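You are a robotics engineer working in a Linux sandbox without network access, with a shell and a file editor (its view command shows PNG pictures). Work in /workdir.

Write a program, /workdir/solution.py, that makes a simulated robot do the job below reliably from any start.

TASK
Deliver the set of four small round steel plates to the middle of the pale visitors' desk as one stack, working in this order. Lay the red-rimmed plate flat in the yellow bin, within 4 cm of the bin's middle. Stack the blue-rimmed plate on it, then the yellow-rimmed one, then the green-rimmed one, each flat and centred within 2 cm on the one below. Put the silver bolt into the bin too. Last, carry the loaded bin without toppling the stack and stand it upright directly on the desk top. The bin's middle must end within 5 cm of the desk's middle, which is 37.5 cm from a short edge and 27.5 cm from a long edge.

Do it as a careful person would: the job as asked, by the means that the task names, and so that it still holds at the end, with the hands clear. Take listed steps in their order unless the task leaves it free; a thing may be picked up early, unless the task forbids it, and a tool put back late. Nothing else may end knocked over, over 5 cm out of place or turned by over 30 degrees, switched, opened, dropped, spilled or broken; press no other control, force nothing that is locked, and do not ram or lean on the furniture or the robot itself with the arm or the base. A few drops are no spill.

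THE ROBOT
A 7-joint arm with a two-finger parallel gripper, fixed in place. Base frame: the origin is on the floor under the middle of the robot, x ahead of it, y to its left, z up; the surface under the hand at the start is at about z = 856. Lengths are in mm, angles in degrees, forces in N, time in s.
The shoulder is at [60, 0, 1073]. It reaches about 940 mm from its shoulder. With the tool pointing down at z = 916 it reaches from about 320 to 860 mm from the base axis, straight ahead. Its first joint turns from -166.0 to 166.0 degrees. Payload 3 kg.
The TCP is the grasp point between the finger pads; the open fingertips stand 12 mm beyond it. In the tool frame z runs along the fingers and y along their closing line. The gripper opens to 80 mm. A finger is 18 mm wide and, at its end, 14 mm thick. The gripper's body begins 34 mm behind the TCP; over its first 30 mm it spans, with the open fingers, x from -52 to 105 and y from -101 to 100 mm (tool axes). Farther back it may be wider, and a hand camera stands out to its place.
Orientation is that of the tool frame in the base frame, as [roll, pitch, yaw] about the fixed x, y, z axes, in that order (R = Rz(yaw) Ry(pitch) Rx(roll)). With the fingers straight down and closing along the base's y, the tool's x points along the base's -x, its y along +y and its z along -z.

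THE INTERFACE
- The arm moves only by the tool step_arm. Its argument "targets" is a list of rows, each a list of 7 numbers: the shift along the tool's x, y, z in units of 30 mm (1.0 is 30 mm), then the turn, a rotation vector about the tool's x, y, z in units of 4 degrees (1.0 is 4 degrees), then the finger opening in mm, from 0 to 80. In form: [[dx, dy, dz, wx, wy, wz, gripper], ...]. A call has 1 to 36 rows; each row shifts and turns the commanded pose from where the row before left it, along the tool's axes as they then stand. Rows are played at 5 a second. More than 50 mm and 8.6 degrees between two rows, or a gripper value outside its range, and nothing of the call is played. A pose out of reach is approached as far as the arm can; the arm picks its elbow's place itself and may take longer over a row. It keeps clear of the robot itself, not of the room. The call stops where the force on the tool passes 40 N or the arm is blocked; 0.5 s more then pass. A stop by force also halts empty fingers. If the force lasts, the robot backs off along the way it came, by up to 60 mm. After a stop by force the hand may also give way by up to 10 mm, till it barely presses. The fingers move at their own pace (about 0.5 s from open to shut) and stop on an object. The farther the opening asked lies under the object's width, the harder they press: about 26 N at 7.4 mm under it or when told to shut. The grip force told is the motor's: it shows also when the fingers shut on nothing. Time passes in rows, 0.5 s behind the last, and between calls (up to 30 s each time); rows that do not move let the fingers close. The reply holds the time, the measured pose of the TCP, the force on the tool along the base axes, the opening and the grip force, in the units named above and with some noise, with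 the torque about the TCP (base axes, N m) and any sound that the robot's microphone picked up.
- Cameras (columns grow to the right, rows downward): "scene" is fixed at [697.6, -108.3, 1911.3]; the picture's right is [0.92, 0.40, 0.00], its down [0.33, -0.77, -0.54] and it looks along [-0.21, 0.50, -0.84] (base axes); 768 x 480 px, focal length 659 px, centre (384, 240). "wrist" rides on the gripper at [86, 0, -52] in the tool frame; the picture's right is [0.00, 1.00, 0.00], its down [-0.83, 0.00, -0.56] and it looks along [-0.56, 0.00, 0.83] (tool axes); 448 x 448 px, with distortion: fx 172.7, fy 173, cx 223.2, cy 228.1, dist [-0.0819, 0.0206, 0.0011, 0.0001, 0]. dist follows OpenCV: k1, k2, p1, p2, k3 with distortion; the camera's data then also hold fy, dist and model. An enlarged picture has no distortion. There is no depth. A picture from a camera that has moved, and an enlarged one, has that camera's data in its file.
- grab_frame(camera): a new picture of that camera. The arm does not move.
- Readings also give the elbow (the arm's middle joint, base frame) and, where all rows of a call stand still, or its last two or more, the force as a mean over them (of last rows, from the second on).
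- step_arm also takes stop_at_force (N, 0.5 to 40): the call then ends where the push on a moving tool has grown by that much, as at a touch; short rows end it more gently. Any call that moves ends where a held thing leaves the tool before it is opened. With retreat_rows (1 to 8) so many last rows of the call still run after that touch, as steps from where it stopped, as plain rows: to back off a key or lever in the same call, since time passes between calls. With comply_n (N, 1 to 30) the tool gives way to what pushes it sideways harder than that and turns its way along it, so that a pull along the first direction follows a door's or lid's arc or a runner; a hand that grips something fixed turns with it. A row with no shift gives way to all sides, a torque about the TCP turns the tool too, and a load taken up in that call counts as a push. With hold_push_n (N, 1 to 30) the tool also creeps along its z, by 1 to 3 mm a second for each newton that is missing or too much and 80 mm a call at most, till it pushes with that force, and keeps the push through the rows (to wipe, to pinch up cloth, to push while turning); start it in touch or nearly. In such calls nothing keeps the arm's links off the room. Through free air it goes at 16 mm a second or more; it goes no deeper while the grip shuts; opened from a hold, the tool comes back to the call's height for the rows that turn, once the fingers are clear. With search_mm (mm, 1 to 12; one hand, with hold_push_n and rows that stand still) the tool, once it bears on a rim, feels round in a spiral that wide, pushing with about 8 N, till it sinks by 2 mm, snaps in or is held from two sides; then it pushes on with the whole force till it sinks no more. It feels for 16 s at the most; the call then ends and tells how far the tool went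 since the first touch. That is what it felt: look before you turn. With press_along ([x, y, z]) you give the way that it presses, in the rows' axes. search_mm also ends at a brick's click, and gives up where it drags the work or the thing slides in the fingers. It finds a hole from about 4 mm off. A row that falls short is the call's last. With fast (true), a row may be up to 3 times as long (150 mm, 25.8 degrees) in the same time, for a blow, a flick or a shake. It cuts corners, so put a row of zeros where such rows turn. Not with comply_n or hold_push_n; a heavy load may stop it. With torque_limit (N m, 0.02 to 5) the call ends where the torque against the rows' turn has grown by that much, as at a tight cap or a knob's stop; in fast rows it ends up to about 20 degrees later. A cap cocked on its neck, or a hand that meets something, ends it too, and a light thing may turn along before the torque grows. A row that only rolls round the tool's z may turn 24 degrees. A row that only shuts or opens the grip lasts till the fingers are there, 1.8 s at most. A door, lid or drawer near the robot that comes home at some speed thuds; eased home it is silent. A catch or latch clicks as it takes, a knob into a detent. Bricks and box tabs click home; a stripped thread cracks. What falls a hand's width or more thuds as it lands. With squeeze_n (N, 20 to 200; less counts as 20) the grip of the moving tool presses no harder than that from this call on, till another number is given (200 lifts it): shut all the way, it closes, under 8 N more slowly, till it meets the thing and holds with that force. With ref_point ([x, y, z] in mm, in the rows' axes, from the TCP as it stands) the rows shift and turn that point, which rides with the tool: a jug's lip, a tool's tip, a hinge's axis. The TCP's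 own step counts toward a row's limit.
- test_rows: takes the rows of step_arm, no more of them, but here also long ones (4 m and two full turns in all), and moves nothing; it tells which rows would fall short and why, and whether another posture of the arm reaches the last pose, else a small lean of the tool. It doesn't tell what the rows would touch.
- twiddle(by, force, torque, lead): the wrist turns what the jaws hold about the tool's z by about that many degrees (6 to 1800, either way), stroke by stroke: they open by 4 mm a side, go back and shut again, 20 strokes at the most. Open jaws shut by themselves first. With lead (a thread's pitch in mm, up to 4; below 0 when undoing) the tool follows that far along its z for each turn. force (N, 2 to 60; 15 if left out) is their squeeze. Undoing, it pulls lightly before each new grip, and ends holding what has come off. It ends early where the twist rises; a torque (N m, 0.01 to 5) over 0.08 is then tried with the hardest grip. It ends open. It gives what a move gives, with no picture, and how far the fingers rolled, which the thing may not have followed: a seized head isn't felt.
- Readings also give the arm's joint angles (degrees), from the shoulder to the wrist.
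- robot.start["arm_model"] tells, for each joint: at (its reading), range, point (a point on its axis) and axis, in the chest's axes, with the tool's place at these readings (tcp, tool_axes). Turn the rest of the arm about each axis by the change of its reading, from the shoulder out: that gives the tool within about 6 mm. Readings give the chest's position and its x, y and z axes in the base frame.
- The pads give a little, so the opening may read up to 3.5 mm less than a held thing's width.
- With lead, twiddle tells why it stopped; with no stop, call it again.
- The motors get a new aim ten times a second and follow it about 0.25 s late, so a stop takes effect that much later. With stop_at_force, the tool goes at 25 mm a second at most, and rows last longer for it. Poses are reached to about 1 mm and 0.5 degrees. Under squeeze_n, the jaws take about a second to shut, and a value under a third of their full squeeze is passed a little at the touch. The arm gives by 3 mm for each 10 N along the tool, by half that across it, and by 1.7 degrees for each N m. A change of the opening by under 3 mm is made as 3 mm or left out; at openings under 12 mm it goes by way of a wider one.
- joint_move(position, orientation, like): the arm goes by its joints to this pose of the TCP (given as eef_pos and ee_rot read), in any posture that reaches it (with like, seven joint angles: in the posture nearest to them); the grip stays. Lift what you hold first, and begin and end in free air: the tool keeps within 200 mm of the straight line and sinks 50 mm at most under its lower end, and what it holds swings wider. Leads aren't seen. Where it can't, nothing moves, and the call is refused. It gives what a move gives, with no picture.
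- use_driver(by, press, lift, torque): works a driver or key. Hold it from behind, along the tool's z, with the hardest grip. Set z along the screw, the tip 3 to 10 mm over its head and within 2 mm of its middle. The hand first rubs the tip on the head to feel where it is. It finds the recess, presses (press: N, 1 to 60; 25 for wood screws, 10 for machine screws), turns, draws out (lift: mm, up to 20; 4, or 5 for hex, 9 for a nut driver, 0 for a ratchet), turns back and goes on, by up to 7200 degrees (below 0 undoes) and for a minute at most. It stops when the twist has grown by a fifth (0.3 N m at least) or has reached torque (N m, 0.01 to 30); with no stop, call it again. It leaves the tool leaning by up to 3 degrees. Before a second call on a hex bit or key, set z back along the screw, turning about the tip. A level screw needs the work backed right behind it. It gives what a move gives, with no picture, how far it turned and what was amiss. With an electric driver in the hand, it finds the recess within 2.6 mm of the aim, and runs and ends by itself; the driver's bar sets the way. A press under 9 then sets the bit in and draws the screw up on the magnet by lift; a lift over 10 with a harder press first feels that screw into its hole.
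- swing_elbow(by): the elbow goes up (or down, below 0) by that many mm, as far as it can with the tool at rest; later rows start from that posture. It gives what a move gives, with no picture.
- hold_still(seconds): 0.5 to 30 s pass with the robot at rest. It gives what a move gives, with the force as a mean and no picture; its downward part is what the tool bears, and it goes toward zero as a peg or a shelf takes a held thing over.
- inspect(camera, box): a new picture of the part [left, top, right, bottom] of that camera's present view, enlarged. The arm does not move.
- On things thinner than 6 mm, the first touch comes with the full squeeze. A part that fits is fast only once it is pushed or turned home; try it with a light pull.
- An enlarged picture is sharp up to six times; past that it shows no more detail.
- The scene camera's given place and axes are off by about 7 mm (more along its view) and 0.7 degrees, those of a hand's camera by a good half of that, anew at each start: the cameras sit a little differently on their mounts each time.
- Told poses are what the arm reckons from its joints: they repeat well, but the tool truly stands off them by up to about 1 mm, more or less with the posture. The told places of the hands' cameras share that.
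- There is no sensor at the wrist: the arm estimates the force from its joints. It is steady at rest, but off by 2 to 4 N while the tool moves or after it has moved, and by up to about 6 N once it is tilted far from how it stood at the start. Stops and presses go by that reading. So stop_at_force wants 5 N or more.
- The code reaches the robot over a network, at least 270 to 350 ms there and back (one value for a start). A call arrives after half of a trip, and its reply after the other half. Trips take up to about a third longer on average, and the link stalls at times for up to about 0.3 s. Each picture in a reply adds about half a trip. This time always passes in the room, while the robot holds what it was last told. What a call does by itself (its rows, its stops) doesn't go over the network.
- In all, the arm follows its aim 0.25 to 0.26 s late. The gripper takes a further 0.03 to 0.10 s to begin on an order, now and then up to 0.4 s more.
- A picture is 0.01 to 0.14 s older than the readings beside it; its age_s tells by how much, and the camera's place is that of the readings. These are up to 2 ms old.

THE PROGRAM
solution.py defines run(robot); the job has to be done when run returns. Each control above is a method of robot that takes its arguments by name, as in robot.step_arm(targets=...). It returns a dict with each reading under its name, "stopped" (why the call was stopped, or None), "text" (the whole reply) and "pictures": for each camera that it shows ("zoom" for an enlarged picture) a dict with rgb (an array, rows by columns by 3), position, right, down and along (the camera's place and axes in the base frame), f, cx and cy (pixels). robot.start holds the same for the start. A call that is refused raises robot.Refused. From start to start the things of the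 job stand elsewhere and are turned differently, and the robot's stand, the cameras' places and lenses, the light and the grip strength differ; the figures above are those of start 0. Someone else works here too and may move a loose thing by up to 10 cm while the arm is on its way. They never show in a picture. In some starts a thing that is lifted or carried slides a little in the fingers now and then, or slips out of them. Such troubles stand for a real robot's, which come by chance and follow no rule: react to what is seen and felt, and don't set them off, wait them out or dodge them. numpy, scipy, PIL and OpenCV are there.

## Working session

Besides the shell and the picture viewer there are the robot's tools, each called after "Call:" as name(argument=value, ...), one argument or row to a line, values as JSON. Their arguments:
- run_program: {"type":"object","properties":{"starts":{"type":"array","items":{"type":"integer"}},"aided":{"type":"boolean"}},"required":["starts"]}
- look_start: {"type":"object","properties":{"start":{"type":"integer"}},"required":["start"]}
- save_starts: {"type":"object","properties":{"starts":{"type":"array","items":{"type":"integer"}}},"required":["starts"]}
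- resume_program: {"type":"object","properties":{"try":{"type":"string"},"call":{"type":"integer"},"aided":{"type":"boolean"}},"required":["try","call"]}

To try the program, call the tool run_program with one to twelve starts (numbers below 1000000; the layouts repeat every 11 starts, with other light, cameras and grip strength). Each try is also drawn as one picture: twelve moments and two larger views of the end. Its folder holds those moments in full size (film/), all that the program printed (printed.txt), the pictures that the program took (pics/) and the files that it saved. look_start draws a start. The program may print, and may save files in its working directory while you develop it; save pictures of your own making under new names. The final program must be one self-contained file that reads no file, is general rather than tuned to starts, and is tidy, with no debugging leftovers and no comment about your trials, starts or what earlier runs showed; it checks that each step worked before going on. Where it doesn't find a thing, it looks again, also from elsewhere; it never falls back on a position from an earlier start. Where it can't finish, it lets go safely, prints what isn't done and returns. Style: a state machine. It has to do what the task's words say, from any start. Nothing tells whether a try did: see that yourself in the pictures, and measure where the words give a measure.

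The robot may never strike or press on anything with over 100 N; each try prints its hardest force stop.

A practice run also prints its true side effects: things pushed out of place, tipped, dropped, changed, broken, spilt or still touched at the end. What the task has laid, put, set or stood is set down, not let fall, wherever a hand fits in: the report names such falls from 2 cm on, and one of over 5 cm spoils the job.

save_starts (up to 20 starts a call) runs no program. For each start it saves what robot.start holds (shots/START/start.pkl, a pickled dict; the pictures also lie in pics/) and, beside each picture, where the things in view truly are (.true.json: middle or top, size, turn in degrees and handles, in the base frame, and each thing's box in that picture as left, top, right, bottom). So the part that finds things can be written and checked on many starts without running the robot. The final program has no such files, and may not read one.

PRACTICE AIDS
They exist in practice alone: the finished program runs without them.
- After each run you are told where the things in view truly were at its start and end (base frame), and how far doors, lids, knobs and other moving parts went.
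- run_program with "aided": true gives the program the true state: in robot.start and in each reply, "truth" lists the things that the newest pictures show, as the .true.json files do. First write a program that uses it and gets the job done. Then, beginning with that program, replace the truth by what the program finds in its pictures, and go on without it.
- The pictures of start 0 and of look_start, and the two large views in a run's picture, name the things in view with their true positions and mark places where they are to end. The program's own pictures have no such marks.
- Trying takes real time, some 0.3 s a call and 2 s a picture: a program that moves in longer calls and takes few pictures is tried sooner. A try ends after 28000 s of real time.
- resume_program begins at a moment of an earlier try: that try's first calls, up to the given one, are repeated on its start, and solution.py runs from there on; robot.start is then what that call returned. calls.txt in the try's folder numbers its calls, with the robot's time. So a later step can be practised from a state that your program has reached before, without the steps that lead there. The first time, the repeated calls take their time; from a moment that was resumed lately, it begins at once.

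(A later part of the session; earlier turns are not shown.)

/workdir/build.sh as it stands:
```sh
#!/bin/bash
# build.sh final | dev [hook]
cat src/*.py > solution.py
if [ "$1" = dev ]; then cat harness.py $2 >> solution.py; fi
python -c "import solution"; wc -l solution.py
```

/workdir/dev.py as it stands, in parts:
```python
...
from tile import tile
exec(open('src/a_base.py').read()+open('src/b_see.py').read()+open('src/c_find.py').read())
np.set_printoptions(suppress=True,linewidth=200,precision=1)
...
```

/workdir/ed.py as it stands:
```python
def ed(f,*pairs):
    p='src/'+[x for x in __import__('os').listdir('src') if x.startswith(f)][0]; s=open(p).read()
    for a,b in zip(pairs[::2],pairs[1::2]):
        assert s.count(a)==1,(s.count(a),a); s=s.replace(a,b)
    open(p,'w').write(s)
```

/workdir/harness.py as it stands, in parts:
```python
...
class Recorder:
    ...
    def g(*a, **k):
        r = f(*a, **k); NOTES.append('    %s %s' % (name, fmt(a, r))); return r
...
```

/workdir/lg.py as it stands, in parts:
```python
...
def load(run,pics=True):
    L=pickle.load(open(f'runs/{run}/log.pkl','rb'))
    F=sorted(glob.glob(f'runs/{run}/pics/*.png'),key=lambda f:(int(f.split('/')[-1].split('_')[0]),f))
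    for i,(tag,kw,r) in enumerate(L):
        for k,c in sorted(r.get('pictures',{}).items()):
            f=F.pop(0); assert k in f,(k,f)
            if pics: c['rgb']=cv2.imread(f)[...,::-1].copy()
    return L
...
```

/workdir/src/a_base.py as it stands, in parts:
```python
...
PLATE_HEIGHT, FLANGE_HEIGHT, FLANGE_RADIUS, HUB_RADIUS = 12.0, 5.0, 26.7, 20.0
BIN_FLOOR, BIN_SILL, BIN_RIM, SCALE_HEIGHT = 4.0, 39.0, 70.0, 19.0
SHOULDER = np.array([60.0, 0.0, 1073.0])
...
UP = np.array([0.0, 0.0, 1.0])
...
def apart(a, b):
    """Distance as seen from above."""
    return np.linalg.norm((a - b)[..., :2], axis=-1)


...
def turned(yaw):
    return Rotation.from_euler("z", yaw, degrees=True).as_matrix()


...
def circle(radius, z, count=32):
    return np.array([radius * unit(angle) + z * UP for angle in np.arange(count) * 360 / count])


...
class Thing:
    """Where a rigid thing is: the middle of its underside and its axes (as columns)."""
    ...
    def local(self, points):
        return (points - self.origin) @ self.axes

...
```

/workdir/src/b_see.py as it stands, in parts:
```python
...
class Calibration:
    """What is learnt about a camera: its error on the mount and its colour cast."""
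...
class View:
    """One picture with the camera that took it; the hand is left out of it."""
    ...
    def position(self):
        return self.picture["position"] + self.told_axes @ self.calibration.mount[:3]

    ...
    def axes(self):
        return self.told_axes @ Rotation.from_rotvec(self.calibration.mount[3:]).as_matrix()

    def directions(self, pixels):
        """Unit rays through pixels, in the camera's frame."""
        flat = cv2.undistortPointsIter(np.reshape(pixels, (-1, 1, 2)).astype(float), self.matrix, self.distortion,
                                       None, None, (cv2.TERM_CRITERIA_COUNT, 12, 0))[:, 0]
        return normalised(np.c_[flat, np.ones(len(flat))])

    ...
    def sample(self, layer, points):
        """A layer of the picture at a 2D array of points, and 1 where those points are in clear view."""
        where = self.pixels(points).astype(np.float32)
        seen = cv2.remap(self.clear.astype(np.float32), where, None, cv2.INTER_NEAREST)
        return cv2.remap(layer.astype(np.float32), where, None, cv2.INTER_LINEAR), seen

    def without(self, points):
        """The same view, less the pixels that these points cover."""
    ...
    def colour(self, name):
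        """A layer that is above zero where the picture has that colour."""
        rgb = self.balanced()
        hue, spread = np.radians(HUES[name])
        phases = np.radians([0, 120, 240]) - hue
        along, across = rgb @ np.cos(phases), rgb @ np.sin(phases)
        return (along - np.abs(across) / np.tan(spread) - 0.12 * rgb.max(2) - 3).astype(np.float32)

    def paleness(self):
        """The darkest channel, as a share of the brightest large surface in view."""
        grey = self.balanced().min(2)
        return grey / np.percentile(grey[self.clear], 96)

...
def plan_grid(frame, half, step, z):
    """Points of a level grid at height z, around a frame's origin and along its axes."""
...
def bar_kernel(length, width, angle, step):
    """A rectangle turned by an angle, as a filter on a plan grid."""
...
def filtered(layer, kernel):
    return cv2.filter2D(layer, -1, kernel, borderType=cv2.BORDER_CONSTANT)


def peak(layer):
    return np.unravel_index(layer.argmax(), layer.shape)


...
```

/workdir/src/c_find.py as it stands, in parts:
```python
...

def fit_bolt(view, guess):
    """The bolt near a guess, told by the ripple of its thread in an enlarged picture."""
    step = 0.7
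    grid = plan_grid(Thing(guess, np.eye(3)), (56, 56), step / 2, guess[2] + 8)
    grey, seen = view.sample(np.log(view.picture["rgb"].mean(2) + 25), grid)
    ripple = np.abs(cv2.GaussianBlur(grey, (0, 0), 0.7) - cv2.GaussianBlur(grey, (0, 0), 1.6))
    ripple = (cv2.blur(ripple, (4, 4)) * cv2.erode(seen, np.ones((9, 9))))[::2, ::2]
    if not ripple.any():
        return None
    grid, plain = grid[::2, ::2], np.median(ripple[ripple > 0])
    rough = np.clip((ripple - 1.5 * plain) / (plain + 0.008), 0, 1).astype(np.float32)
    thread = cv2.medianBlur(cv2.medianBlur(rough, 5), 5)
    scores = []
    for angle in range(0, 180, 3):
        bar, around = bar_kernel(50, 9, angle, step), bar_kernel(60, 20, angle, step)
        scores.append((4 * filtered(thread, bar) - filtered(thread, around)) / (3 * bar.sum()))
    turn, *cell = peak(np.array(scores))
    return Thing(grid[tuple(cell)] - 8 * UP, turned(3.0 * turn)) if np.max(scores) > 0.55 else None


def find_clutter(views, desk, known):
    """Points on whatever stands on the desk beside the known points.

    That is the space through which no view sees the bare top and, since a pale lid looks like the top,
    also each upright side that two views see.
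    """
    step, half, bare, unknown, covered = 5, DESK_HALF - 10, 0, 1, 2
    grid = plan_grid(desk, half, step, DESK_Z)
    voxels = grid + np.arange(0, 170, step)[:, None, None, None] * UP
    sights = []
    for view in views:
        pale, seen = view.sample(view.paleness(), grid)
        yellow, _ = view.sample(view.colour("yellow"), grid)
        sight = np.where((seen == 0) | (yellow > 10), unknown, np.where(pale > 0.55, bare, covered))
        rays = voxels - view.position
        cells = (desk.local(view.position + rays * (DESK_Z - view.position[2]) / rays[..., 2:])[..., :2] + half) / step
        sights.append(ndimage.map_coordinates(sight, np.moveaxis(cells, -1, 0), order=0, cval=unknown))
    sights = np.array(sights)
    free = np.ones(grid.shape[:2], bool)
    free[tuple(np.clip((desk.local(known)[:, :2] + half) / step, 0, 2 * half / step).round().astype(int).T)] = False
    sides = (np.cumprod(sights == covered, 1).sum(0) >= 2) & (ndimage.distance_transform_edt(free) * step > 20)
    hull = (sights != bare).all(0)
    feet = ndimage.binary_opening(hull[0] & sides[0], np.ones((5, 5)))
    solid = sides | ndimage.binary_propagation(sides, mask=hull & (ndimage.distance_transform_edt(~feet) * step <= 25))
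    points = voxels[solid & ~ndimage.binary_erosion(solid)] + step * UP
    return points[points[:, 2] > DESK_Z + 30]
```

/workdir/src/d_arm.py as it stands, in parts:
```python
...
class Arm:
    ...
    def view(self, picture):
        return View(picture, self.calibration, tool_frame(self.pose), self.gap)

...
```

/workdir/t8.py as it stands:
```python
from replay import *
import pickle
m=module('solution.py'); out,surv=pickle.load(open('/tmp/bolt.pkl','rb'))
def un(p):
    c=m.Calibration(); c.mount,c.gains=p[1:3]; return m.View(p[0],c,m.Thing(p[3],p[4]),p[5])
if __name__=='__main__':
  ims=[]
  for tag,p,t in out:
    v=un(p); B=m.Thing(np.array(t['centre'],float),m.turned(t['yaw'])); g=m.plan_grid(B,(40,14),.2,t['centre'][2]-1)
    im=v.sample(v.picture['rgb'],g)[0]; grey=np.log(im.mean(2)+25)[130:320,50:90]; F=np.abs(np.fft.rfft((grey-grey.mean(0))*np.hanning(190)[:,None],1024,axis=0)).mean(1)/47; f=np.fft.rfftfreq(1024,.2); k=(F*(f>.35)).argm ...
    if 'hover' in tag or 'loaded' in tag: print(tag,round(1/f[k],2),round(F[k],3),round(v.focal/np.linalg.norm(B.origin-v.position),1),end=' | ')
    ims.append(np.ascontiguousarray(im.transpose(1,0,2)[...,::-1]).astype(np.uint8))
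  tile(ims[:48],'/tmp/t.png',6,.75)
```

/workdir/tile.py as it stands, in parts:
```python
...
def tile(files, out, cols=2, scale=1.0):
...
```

```bash
cd /workdir && python - <<'E'
from ed import ed
s=open('src/c_find.py').read()
a=s.index('def fit_bolt'); b=s.index('def find_clutter')
s=s[:a]+'''def ripples(grey, step, pitch):
    """How strongly a plan picture ripples at a pitch, in whichever direction that is strongest."""
    spectrum = np.fft.fft2(grey)
    x, y = np.meshgrid(*(np.fft.fftfreq(count, step) for count in grey.shape), indexing="ij")
    bands = (np.exp(-((x - u) ** 2 + (y - v) ** 2) / (2 * 0.1 ** 2)) for u, v, _ in circle(1 / pitch, 0, 24)[:12])
    return 2 * np.max([np.abs(np.fft.ifft2(spectrum * band)) for band in bands], 0)


def fit_bolt(view, guess):
    """The bolt's shank near a guess, told by the pitch of its thread in an enlarged picture."""
    step = 0.4
    grid = plan_grid(Thing(guess, np.eye(3)), (63.8, 63.8), step, guess[2] + 9)
    grey, seen = view.sample(np.log(view.picture["rgb"].mean(2) + 25), grid)
    grey -= cv2.GaussianBlur(grey, (0, 0), 3)
    ripple = ripples(grey, step, THREAD_PITCH) - ripples(grey, step, 2 * THREAD_PITCH)
    thread = np.clip((ripple * cv2.erode(seen, np.ones((7, 7))) - 0.004) / 0.008, 0, 1).astype(np.float32)[::2, ::2]
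    scores = []
    for angle in range(0, 180, 3):
        bar, around = bar_kernel(50, 10, angle, 2 * step), bar_kernel(62, 22, angle, 2 * step)
        scores.append((3 * filtered(thread, bar) - filtered(thread, around)) / (2 * bar.sum()))
    turn, *cell = peak(np.array(scores))
    global DBG; DBG = np.max(scores), thread, ripple
    return Thing(grid[::2, ::2][tuple(cell)] - 9 * UP, turned(3.0 * turn)) if np.max(scores) > 0.4 else None


'''+s[b:]
open('src/c_find.py','w').write(s)
ed('a','BIN_FLOOR, BIN_SILL','THREAD_PITCH = 1.5\nBIN_FLOOR, BIN_SILL')
E
./build.sh final; cat > t9.py <<'E'
from t8 import *
import time
ims=[];R=[]
for tag,p,t in out:
    v=un(p); B=m.Thing(np.array(t['centre'],float),m.turned(t['yaw'])); g=B.origin.copy(); g[2]=t['foot_top_z'][0]; g[:2]+=[5,-7]
    t0=time.time(); r=m.fit_bolt(v,g); t0=time.time()-t0
    print(tag.ljust(20),round(m.DBG[0],2),r and (B.local(r.origin)[:2].round(1),round((r.yaw-t['yaw']+90)%180-90)),round(t0,2))
    ims.append(cv2.cvtColor((m.DBG[1]*255).astype(np.uint8),cv2.COLOR_GRAY2BGR))
tile(ims,'/tmp/t.png',10,1)
E
python t9.py
```

```text
1190 solution.py
1 hoverbolt_zoom     0.12 None 0.39
1 nearbolt_zoom      0.09 None 0.36
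1 hoverbolt_zoom     0.36 None 0.39
1 nearbolt_zoom      0.21 None 0.35
1 loaded_zoom        0.35 None 0.36
1 end_zoom           0.2 None 0.42
2 hoverbolt_zoom     0.64 (array([ 5.3, -0.3]), 2) 0.38
2 nearbolt_zoom      0.13 None 0.36
2 hoverbolt_zoom     0.64 (array([4.6, 0. ]), 3) 0.39
2 nearbolt_zoom      0.37 None 0.38
2 loaded_zoom        0.69 (array([ 3.4, -0.4]), 2) 0.38
2 end_zoom           0.6 (array([2.7, 0.8]), 1) 0.37
4 hoverbolt_zoom     0.74 (array([5.9, 1. ]), 1) 0.37
4 nearbolt_zoom      0.65 (array([4.8, 2.3]), 1) 0.36
4 hoverbolt_zoom     0.69 (array([5.6, 1.2]), 0) 0.36
4 nearbolt_zoom      0.71 (array([6.6, 1.6]), 0) 0.37
4 loaded_zoom        0.81 (array([ 6.2, -1. ]), 1) 0.39
4 end_zoom           0.76 (array([4.9, 1.3]), -3) 0.39
5 hoverbolt_zoom     0.08 None 0.39
5 nearbolt_zoom      0.01 None 0.38
5 loaded_zoom        0.68 (array([2.8, 2.3]), -2) 0.37
5 end_zoom           0.59 (array([3.1, 1.4]), 3) 0.37
6 hoverbolt_zoom     0.81 (array([0.9, 0.9]), 1) 0.39
6 nearbolt_zoom      0.45 (array([3. , 0.1]), -2) 0.39
6 hoverbolt_zoom     0.75 (array([2.3, 1.6]), 2) 0.41
6 nearbolt_zoom      0.65 (array([2. , 0.5]), 2) 0.37
6 loaded_zoom        0.56 (array([5.6, 1.8]), -2) 0.39
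6 end_zoom           0.39 None 0.5
7 hoverbolt_zoom     0.61 (array([3.7, 2.7]), 0) 0.39
7 nearbolt_zoom      0.55 (array([4.9, 1.7]), 0) 0.47
7 loaded_zoom        0.65 (array([2.2, 2.9]), -2) 0.38
7 end_zoom           0.65 (array([4.6, 2.4]), 0) 0.37
8 hoverbolt_zoom     0.0 None 0.36
8 nearbolt_zoom      0.27 None 0.39
8 hoverbolt_zoom     0.19 None 0.39
8 nearbolt_zoom      0.04 None 0.39
8 loaded_zoom        0.69 (array([ 4.5, -0.5]), -2) 0.39
8 end_zoom           0.53 (array([4.2, 1.8]), 4) 0.4
10 hoverbolt_zoom    0.56 (array([4.7, 3. ]), -1) 0.37
10 nearbolt_zoom     0.1 None 0.38
10 loaded_zoom       0.57 (array([5.1, 1.2]), -2) 0.37
10 end_zoom          0.51 (array([5.2, 0.2]), 0) 0.35
11 hoverbolt_zoom    0.37 None 0.38
11 nearbolt_zoom     0.3 None 0.38
11 loaded_zoom       0.66 (array([3.4, 0.6]), -2) 0.36
11 end_zoom          0.61 (array([3.8, 1.1]), -2) 0.38
12 hoverbolt_zoom    0.2 None 0.36
12 nearbolt_zoom     0.14 None 0.35
12 hoverbolt_zoom    0.54 (array([ 3.9, -1.2]), -4) 0.48
12 nearbolt_zoom     0.46 (array([ 4.5, -0.6]), 5) 0.43
12 loaded_zoom       0.43 (array([4. , 0.1]), -5) 0.41
12 end_zoom          0.2 None 0.39
13 hoverbolt_zoom    0.33 None 0.36
13 nearbolt_zoom     0.04 None 0.36
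13 hoverbolt_zoom    0.47 (array([5. , 1.6]), -3) 0.36
13 nearbolt_zoom     0.19 None 0.34
13 loaded_zoom       0.73 (array([3.4, 0.6]), 1) 0.37
13 end_zoom          0.61 (array([3.1, 1.4]), 0) 0.37
14 hoverbolt_zoom    0.74 (array([4.6, 0.2]), 2) 0.39
14 nearbolt_zoom     0.82 (array([4.6, 0.2]), 2) 0.39
```

View /tmp/t.png

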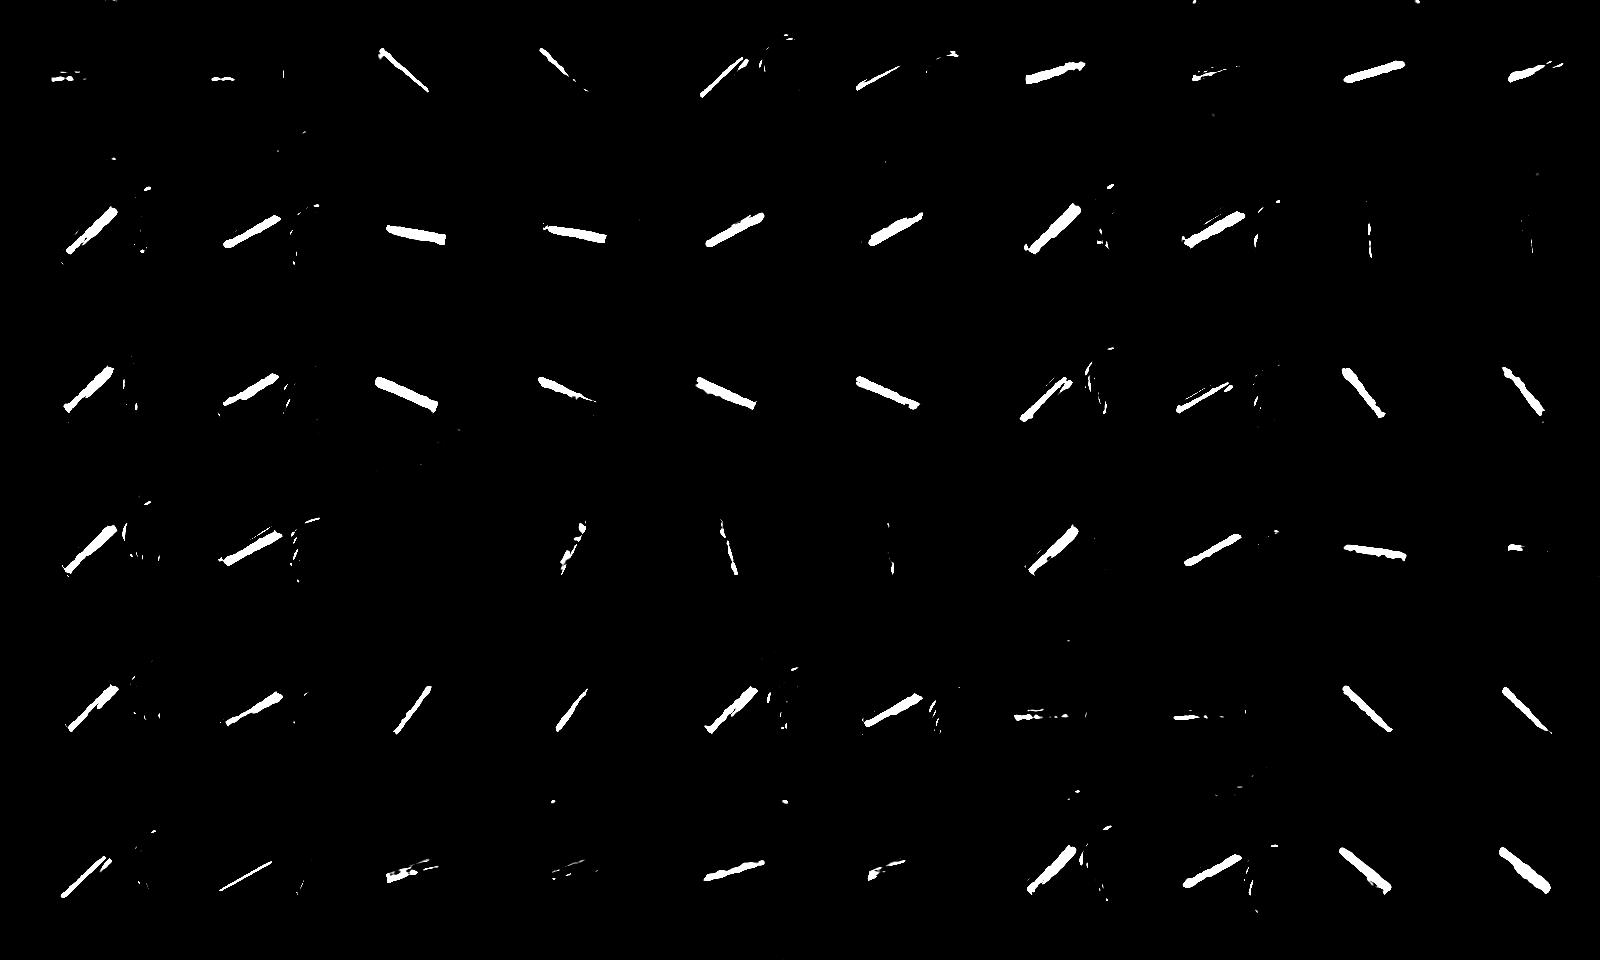

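```bash
cd /workdir && python - <<'E'
from ed import ed
ed('c','''    """How strongly a plan picture ripples at a pitch, in whichever direction that is strongest."""''','''    """How strongly a plan picture ripples at a pitch, for each of twelve directions."""''',
'return 2 * np.max([np.abs(np.fft.ifft2(spectrum * band)) for band in bands], 0)','return 2 * np.abs([np.fft.ifft2(spectrum * band) for band in bands])',
'ripple = ripples(grey, step, THREAD_PITCH) - ripples(grey, step, 2 * THREAD_PITCH)','ripple = np.max(ripples(grey, step, THREAD_PITCH) - 1.3 * ripples(grey, step, 2 * THREAD_PITCH), 0)')
E
./build.sh final; python t9.py
```

```text
1190 solution.py
1 hoverbolt_zoom     0.74 (array([7.6, 2.7]), -1) 0.45
1 nearbolt_zoom      0.57 (array([6.8, 2.7]), -1) 0.4
1 hoverbolt_zoom     0.82 (array([4. , 0.9]), 0) 0.4
1 nearbolt_zoom      0.67 (array([4.5, 0.3]), 3) 0.39
1 loaded_zoom        0.76 (array([ 6.3, -2.2]), -5) 0.37
1 end_zoom           0.78 (array([ 6.6, -0.6]), -6) 0.42
2 hoverbolt_zoom     0.85 (array([ 5.3, -0.3]), 2) 0.38
2 nearbolt_zoom      0.4 None 0.37
2 hoverbolt_zoom     0.89 (array([4.6, 0. ]), 3) 0.38
2 nearbolt_zoom      0.76 (array([6.3, 0.4]), 3) 0.44
2 loaded_zoom        0.77 (array([2.8, 0.1]), -1) 0.39
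2 end_zoom           0.78 (array([ 3. , -0.3]), -2) 0.47
4 hoverbolt_zoom     0.85 (array([5. , 1.6]), 1) 0.43
4 nearbolt_zoom      0.79 (array([4.2, 1.4]), 1) 0.44
4 hoverbolt_zoom     0.87 (array([5.9, 0.1]), 0) 0.41
4 nearbolt_zoom      0.85 (array([8.1, 0.8]), 0) 0.45
4 loaded_zoom        0.76 (array([5.1, 0.1]), -2) 0.46
4 end_zoom           0.76 (array([5.6, 0.9]), -3) 0.42
5 hoverbolt_zoom     0.71 (array([4.5, 1. ]), 3) 0.42
5 nearbolt_zoom      0.6 (array([3.7, 1.8]), 6) 0.41
5 loaded_zoom        0.79 (array([2.8, 2.3]), 1) 0.43
5 end_zoom           0.81 (array([3.1, 1.4]), -3) 0.46
6 hoverbolt_zoom     0.86 (array([1.6, 1.2]), 1) 0.41
6 nearbolt_zoom      0.7 (array([ 0.5, -0.2]), 1) 0.4
6 hoverbolt_zoom     0.89 (array([2.7, 0.9]), 2) 0.36
6 nearbolt_zoom      0.85 (array([1.3, 0.2]), 2) 0.43
6 loaded_zoom        0.78 (array([5.1, 0.1]), 1) 0.46
6 end_zoom           0.78 (array([4.5, 0.6]), -3) 0.42
7 hoverbolt_zoom     0.89 (array([3.7, 2.7]), 0) 0.42
7 nearbolt_zoom      0.84 (array([4.9, 1.7]), 0) 0.42
7 loaded_zoom        0.74 (array([2.8, 2.3]), -2) 0.44
7 end_zoom           0.78 (array([4.6, 2.4]), -3) 0.43
8 hoverbolt_zoom     0.78 (array([ 4.1, -1.9]), 0) 0.43
8 nearbolt_zoom      0.76 (array([ 5.6, -1.2]), 3) 0.44
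8 hoverbolt_zoom     0.79 (array([ 4.4, -0.7]), 1) 0.43
8 nearbolt_zoom      0.7 (array([ 6.9, -0.5]), 1) 0.43
8 loaded_zoom        0.83 (array([ 4.5, -0.5]), 1) 0.43
8 end_zoom           0.78 (array([4.5, 0.7]), -2) 0.4
10 hoverbolt_zoom    0.92 (array([4.1, 2. ]), 2) 0.36
10 nearbolt_zoom     0.59 (array([2.5, 1.7]), -1) 0.38
10 loaded_zoom       0.84 (array([5.1, 1.2]), -2) 0.37
10 end_zoom          0.83 (array([5.6, 0.9]), -3) 0.43
11 hoverbolt_zoom    0.81 (array([ 5.1, -0.6]), 2) 0.43
11 nearbolt_zoom     0.64 (array([ 5.7, -0.1]), 2) 0.43
11 loaded_zoom       0.82 (array([3.4, 0.6]), -2) 0.4
11 end_zoom          0.78 (array([3.8, 1.1]), -2) 0.37
12 hoverbolt_zoom    0.81 (array([5.2, 1.2]), 3) 0.42
12 nearbolt_zoom     0.68 (array([5.2, 1.2]), 0) 0.35
12 hoverbolt_zoom    0.89 (array([ 3.4, -0.6]), 2) 0.34
12 nearbolt_zoom     0.83 (array([ 3.4, -0.6]), 2) 0.36
12 loaded_zoom       0.82 (array([4. , 0.1]), -5) 0.35
12 end_zoom          0.79 (array([3.5, 2.1]), 0) 0.35
13 hoverbolt_zoom    0.86 (array([4.8, 0.7]), 2) 0.39
13 nearbolt_zoom     0.37 None 0.36
13 hoverbolt_zoom    0.88 (array([5. , 1.6]), 3) 0.37
13 nearbolt_zoom     0.75 (array([6.9, 2.7]), 3) 0.38
13 loaded_zoom       0.76 (array([3.9, 1.2]), -2) 0.36
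13 end_zoom          0.79 (array([3.4, 0.3]), -3) 0.36
14 hoverbolt_zoom    0.87 (array([4.6, 1.4]), -1) 0.38
14 nearbolt_zoom     0.83 (array([4. , 0.9]), -1) 0.36
```

View /tmp/t.png

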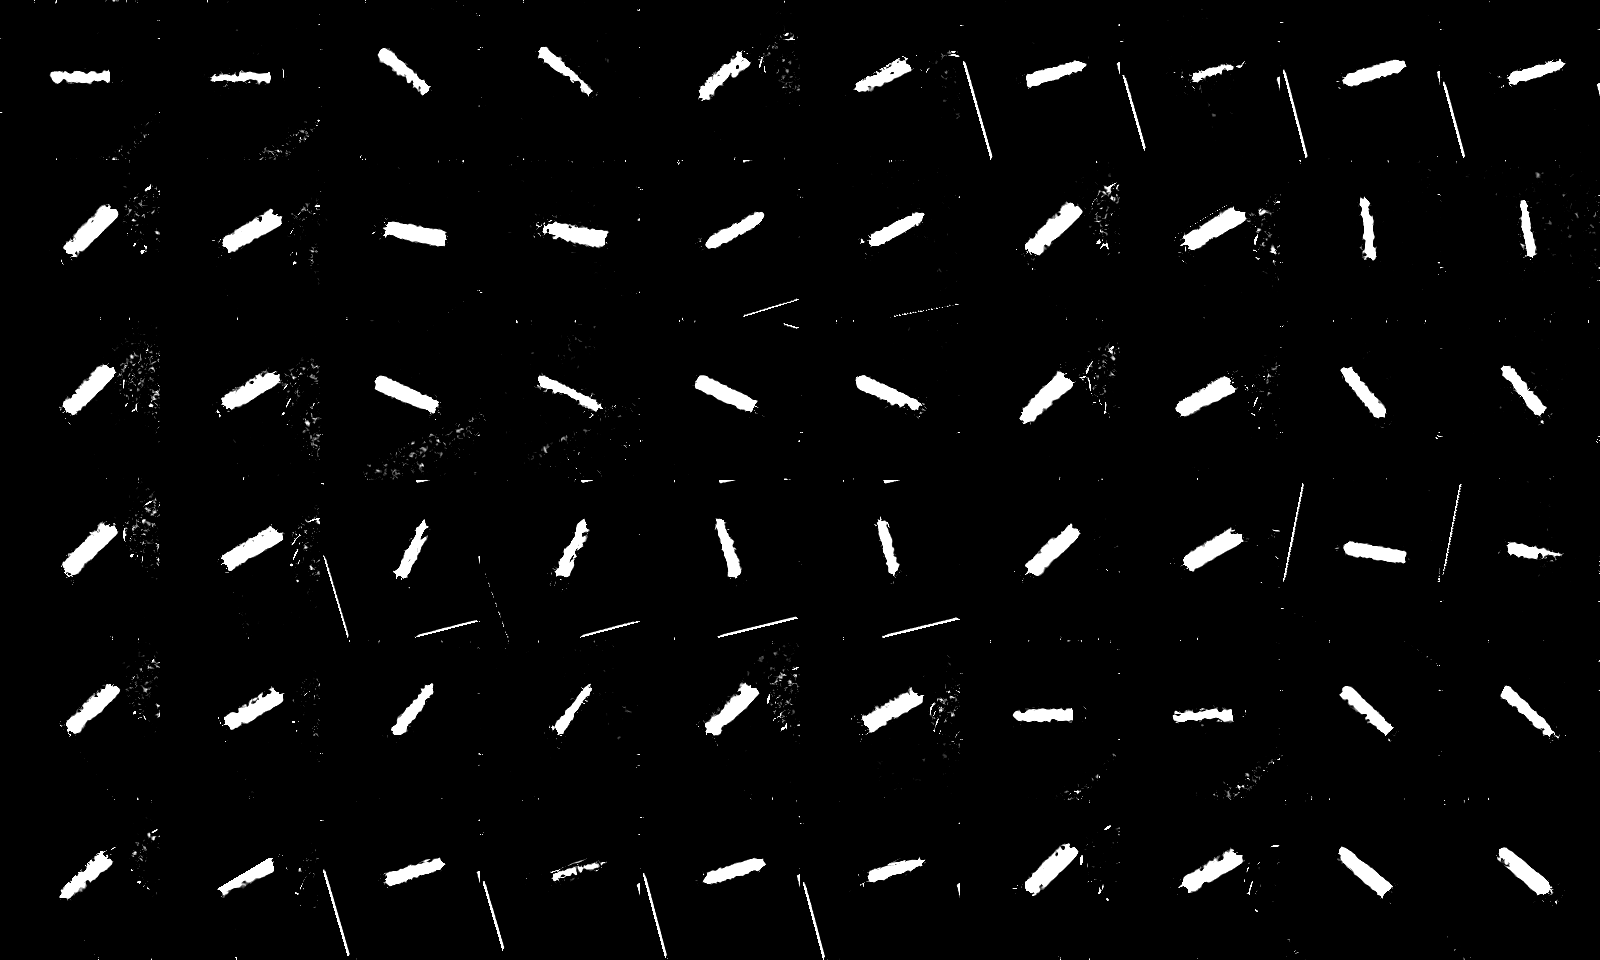

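```bash
cd /workdir && cat > t10.py <<'E'
from t8 import *
import glob,json
R=[]
for f in sorted(glob.glob('runs/012*/pics/*zoom.png')):
    c=json.load(open(f[:-3]+'json')); c={k:np.array(v) if isinstance(v,list) else v for k,v in c.items()}; c['rgb']=cv2.imread(f)[...,::-1].copy()
    v=m.View(c,m.Calibration()); h,w=c['rgb'].shape[:2]; d=v.directions([[w/2,h/2]])[0]@v.axes.T; g=v.position+d*(865-v.position[2])/d[2]-9*m.UP
    R.append((f,c['position'][2],v,g))
import random
# skip most of the inspect zooms
S=[]
for f,z,v,g in R:
    yellow=(v.colour('yellow')>0).mean()
    if yellow>.3 and random.random()<.75: continue
    if yellow>.3: g=v.position+(g-v.position)*(880-v.position[2])/(g[2]-v.position[2])
    m.fit_bolt(v,g); S.append((m.DBG[0],f,z))
pickle.dump(S,open('/tmp/S.pkl','wb'))
S.sort(); ims=[]
for s,f,z in S:
    im=cv2.resize(cv2.imread(f),(128,128),interpolation=cv2.INTER_AREA); cv2.putText(im,'%.2f %d'%(s,z),(2,12),0,.45,(255,0,255),1); ims.append(im)
print(len(ims)); tile(ims[-168:],'/tmp/t.png',14,1)
E
time python t10.py
```

```text
299
real	2m12.913s
user	2m3.115s
sys	0m6.950s
```

View /tmp/t.png

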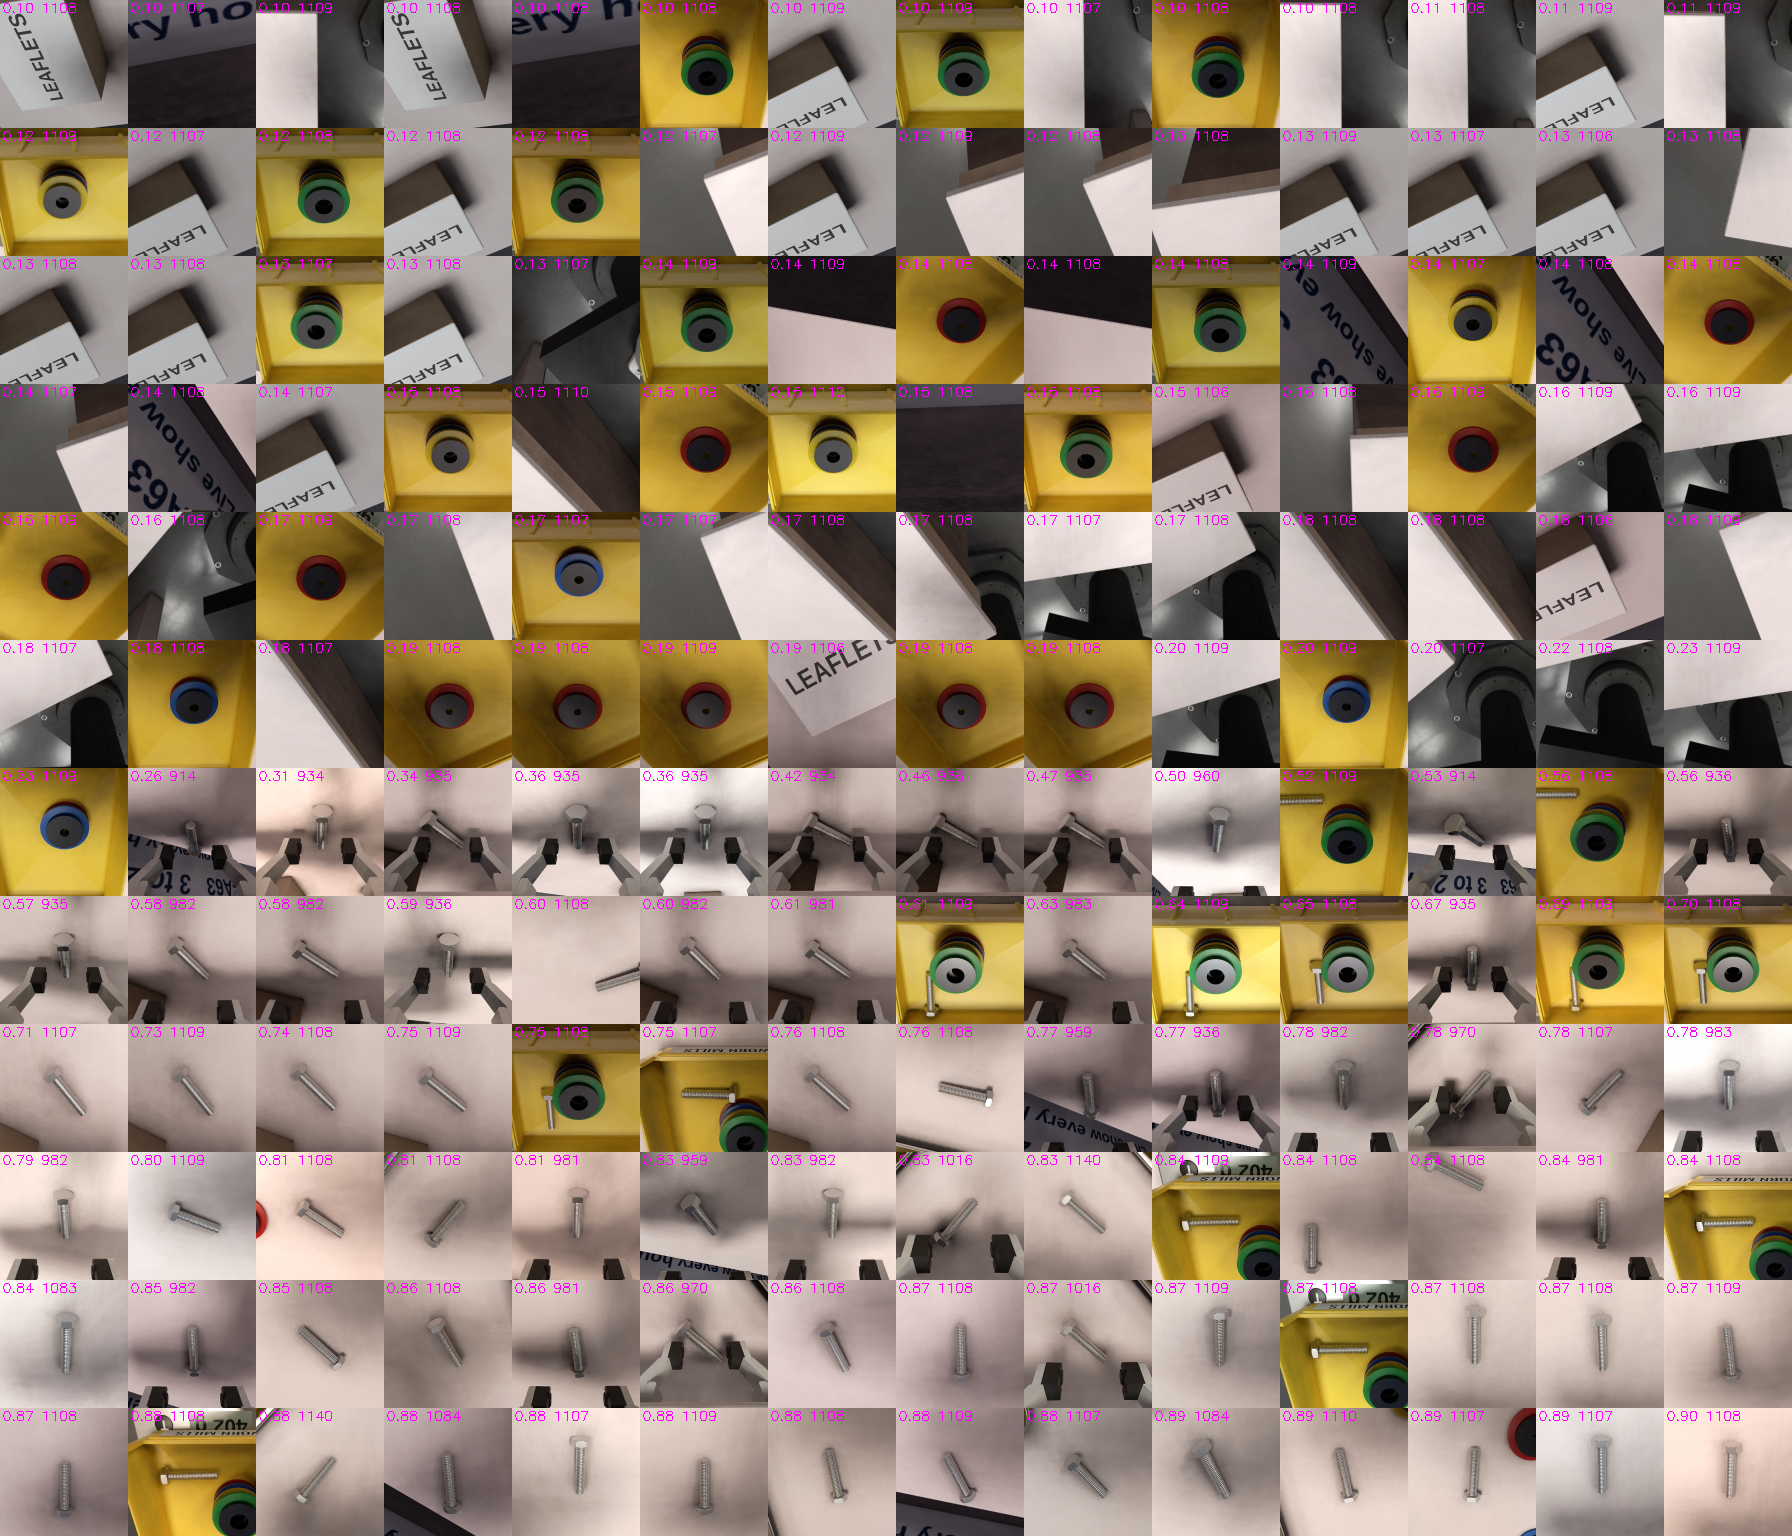

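```bash
cd /workdir && python - <<'E'
from ed import ed
ed('c','    global DBG; DBG = np.max(scores), thread, ripple\n','')
E
./build.sh final; cat > t11.py <<'E'
from t8 import *
m_=m
def guesses(views, frame, half, level, mode):
    step = 2.5
    grid = m.plan_grid(frame, half, step, level + 6)
    contrasts = []; seens=[]
    for view in views:
        pale, seen = view.sample(view.paleness(), grid)
        grey = np.clip(200 + 80 * np.log(pale + 0.1), 0, 255).astype(np.uint8)
        contrasts.append(seen * np.clip((np.abs(grey - cv2.medianBlur(grey, 15).astype(np.float32)) - 2) / 10, 0, 1)); seens.append(seen)
    if mode==0: contrast = np.sort(contrasts, 0)[-2]
    if mode==1: contrast = (np.sum(np.sqrt(contrasts),0)/np.maximum(np.sum(seens,0),2))**2
    if mode==2: contrast = np.sum(contrasts,0)/np.maximum(np.sum(seens,0),2)
    if mode==3: contrast = np.sort(contrasts, 0)[-3:-1].mean(0)
    scores = np.zeros_like(contrast)
    for angle in range(0, 180, 15):
        bar, near, far = (m.bar_kernel(*size, angle, step) for size in ((58, 11), (62, 22), (80, 40)))
        around = (m.filtered(contrast, far) - m.filtered(contrast, near)) / (far.sum() - near.sum())
        scores = np.maximum(scores, m.filtered(contrast, bar / bar.sum()) - 1.5 * around)
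    return scores,grid,contrast
ims=[]
for run,V,o,ax,known,clutter,T in surv:
    V=[un(p) for p in V]; desk=m.Thing(o,ax); b=np.array(T['bolt']['centre']); P=np.vstack([known,clutter]); P=P[P[:,2]>859]; V=[v.without(P) for v in V]
    s=run.ljust(12)+str(desk.local(b)[:2].round())
    for mode in range(4):
        sc,grid,con=guesses(V,desk,m.DESK_HALF-8,856.,mode); near=m.apart(grid,b)<20; far=m.apart(grid,b)>45
        s+='  | %.2f %.2f'%(sc[near].max(),sc[far].max())
        if mode==1: ims.append(cv2.cvtColor((con*255).astype(np.uint8),cv2.COLOR_GRAY2BGR))
    print(s)
tile(ims,'/tmp/t.png',5,1)
E
python t11.py
```

```text
1189 solution.py
008_start0  [-135.  -26.]  | 0.85 0.63  | 0.68 0.68  | 0.72 0.64  | 0.77 0.46
008_start1  [225.  36.]  | 0.64 0.62  | 0.54 0.62  | 0.55 0.61  | 0.61 0.51
008_start2  [154. -27.]  | 0.88 0.74  | 0.78 0.79  | 0.77 0.77  | 0.86 0.46
010_start3  [  11. -119.]  | 0.88 0.84  | 0.79 0.84  | 0.79 0.80  | 0.86 0.42
010_start4  [162. -77.]  | 0.85 0.66  | 0.70 0.69  | 0.72 0.66  | 0.80 0.47
010_start5  [107.  93.]  | 0.78 0.70  | 0.62 0.72  | 0.64 0.69  | 0.73 0.43
010_start6  [234. -27.]  | 0.59 0.71  | 0.61 0.74  | 0.59 0.71  | 0.62 0.53
010_start7  [-56. -63.]  | 0.89 0.61  | 0.66 0.69  | 0.69 0.67  | 0.81 0.47
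010_start8  [200.  31.]  | 0.68 0.73  | 0.64 0.73  | 0.63 0.70  | 0.66 0.47
010_start9  [35. 50.]  | 0.79 0.69  | 0.58 0.71  | 0.62 0.70  | 0.71 0.54
010_start10 [-62.  74.]  | 0.82 0.74  | 0.60 0.77  | 0.63 0.73  | 0.70 0.40
010_start11 [-137.  -26.]  | 0.84 0.69  | 0.73 0.75  | 0.75 0.73  | 0.73 0.42
010_start12 [223.  32.]  | 0.66 0.64  | 0.59 0.61  | 0.58 0.62  | 0.63 0.59
010_start13 [155. -28.]  | 0.87 0.74  | 0.72 0.74  | 0.73 0.70  | 0.84 0.42
010_start14 [  13. -120.]  | 0.84 0.77  | 0.71 0.79  | 0.73 0.78  | 0.81 0.38
```

View /tmp/t.png

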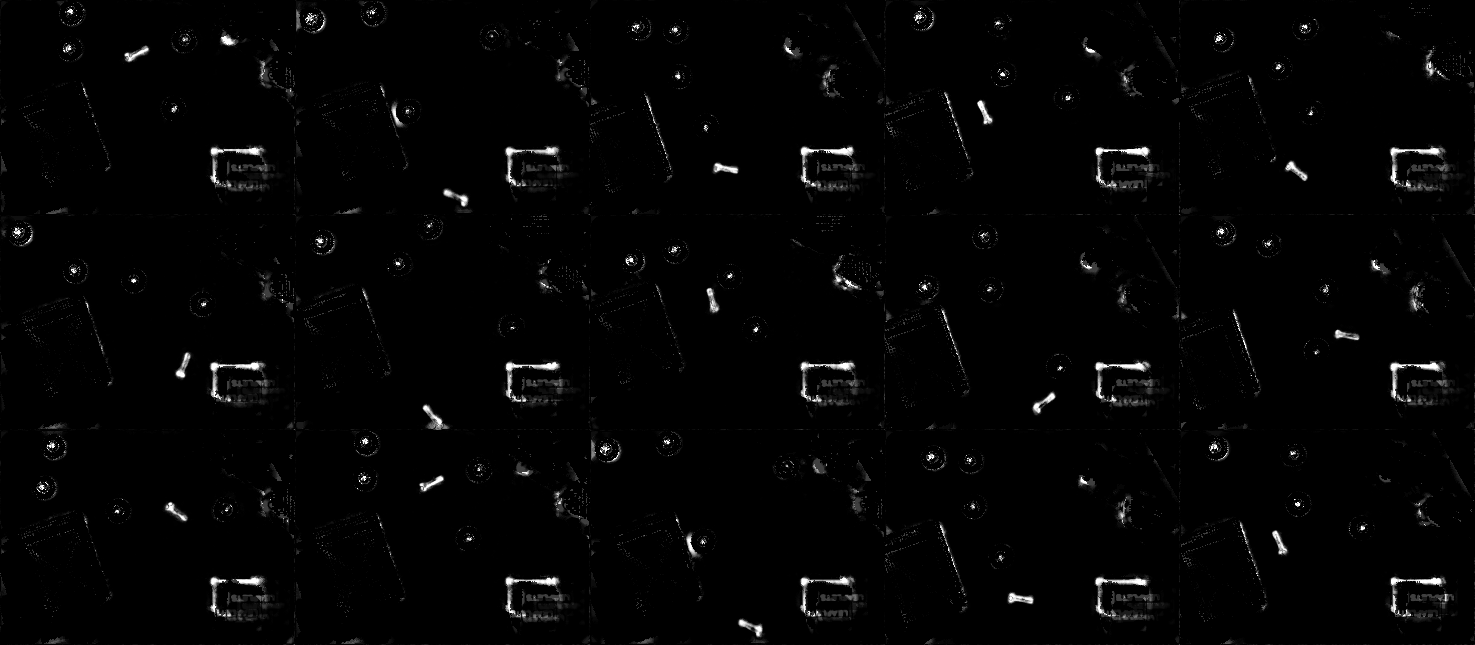

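```bash
cd /workdir && cat > t12.py <<'E'
from t8 import *
for tag,p,t in out:
    if 'near' in tag: continue
    v=un(p); B=m.Thing(np.array(t['centre'],float),m.turned(t['yaw'])); g=B.origin.copy(); g[2]=t['foot_top_z'][0]; g[:2]+=[5,-7]
    r=m.fit_bolt(v,g)
    if r.axes[:,0]@B.axes[:,0]<0: r.axes=m.turned(r.yaw+180)
    grey,seen=v.sample(np.log(v.rgb.mean(2)+25),m.plan_grid(r,(36,11),.5,g[2]+9))
    e=np.hypot(*np.gradient(grey))*cv2.erode(seen,np.ones((5,5)))
    print(tag.ljust(20),'%.1f'%(e[:18].mean()/e[-18:].mean()),'%.1f'%(e[4:22].mean()/e[-22:-4].mean()),'%.1f'%(np.delete(e[4:26],np.s_[11:34],1).mean()/np.delete(e[-26:-4],np.s_[11:34],1).mean()),seen.mean().round(2))
E
python t12.py
```

```text
1 hoverbolt_zoom     6.4 6.0 3.7 1.0
1 hoverbolt_zoom     2.2 2.2 2.3 1.0
1 loaded_zoom        23.0 16.4 18.2 0.88
1 end_zoom           10.7 8.5 8.8 0.85
2 hoverbolt_zoom     2.9 2.7 2.4 1.0
2 hoverbolt_zoom     3.9 3.8 3.3 1.0
2 loaded_zoom        1.4 1.8 1.1 1.0
2 end_zoom           1.1 1.4 0.8 1.0
4 hoverbolt_zoom     3.1 3.1 3.4 1.0
4 hoverbolt_zoom     4.5 4.7 3.9 1.0
4 loaded_zoom        1.3 1.7 1.1 0.99
4 end_zoom           1.3 1.5 1.0 1.0
5 hoverbolt_zoom     3.8 4.3 4.1 1.0
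5 loaded_zoom        0.9 1.2 0.9 0.97
5 end_zoom           1.0 1.1 0.8 0.98
6 hoverbolt_zoom     3.2 2.3 2.4 1.0
6 hoverbolt_zoom     2.9 2.7 2.1 1.0
6 loaded_zoom        14.6 10.6 7.8 0.93
6 end_zoom           12.2 9.9 11.5 0.9
7 hoverbolt_zoom     4.6 3.6 4.1 1.0
7 loaded_zoom        0.2 0.6 0.4 0.91
7 end_zoom           0.7 1.0 0.5 0.92
8 hoverbolt_zoom     7.1 8.7 9.3 1.0
8 hoverbolt_zoom     7.5 6.1 7.2 1.0
8 loaded_zoom        1.4 1.7 1.4 1.0
8 end_zoom           1.3 1.6 1.6 1.0
10 hoverbolt_zoom    3.6 2.7 3.2 1.0
10 loaded_zoom       0.4 0.9 0.6 0.92
10 end_zoom          0.9 1.3 0.7 0.95
11 hoverbolt_zoom    4.8 3.7 3.7 1.0
11 loaded_zoom       0.5 1.2 0.7 0.93
11 end_zoom          1.7 2.4 1.3 0.98
12 hoverbolt_zoom    6.3 5.8 2.4 1.0
12 hoverbolt_zoom    3.7 3.2 3.3 1.0
12 loaded_zoom       10.8 7.8 7.6 0.85
12 end_zoom          9.4 9.1 4.9 0.77
13 hoverbolt_zoom    4.2 3.6 3.1 1.0
13 hoverbolt_zoom    3.5 4.0 3.0 1.0
13 loaded_zoom       1.4 1.5 1.3 1.0
13 end_zoom          1.2 1.5 1.1 1.0
14 hoverbolt_zoom    10.1 6.4 6.8 1.0
```

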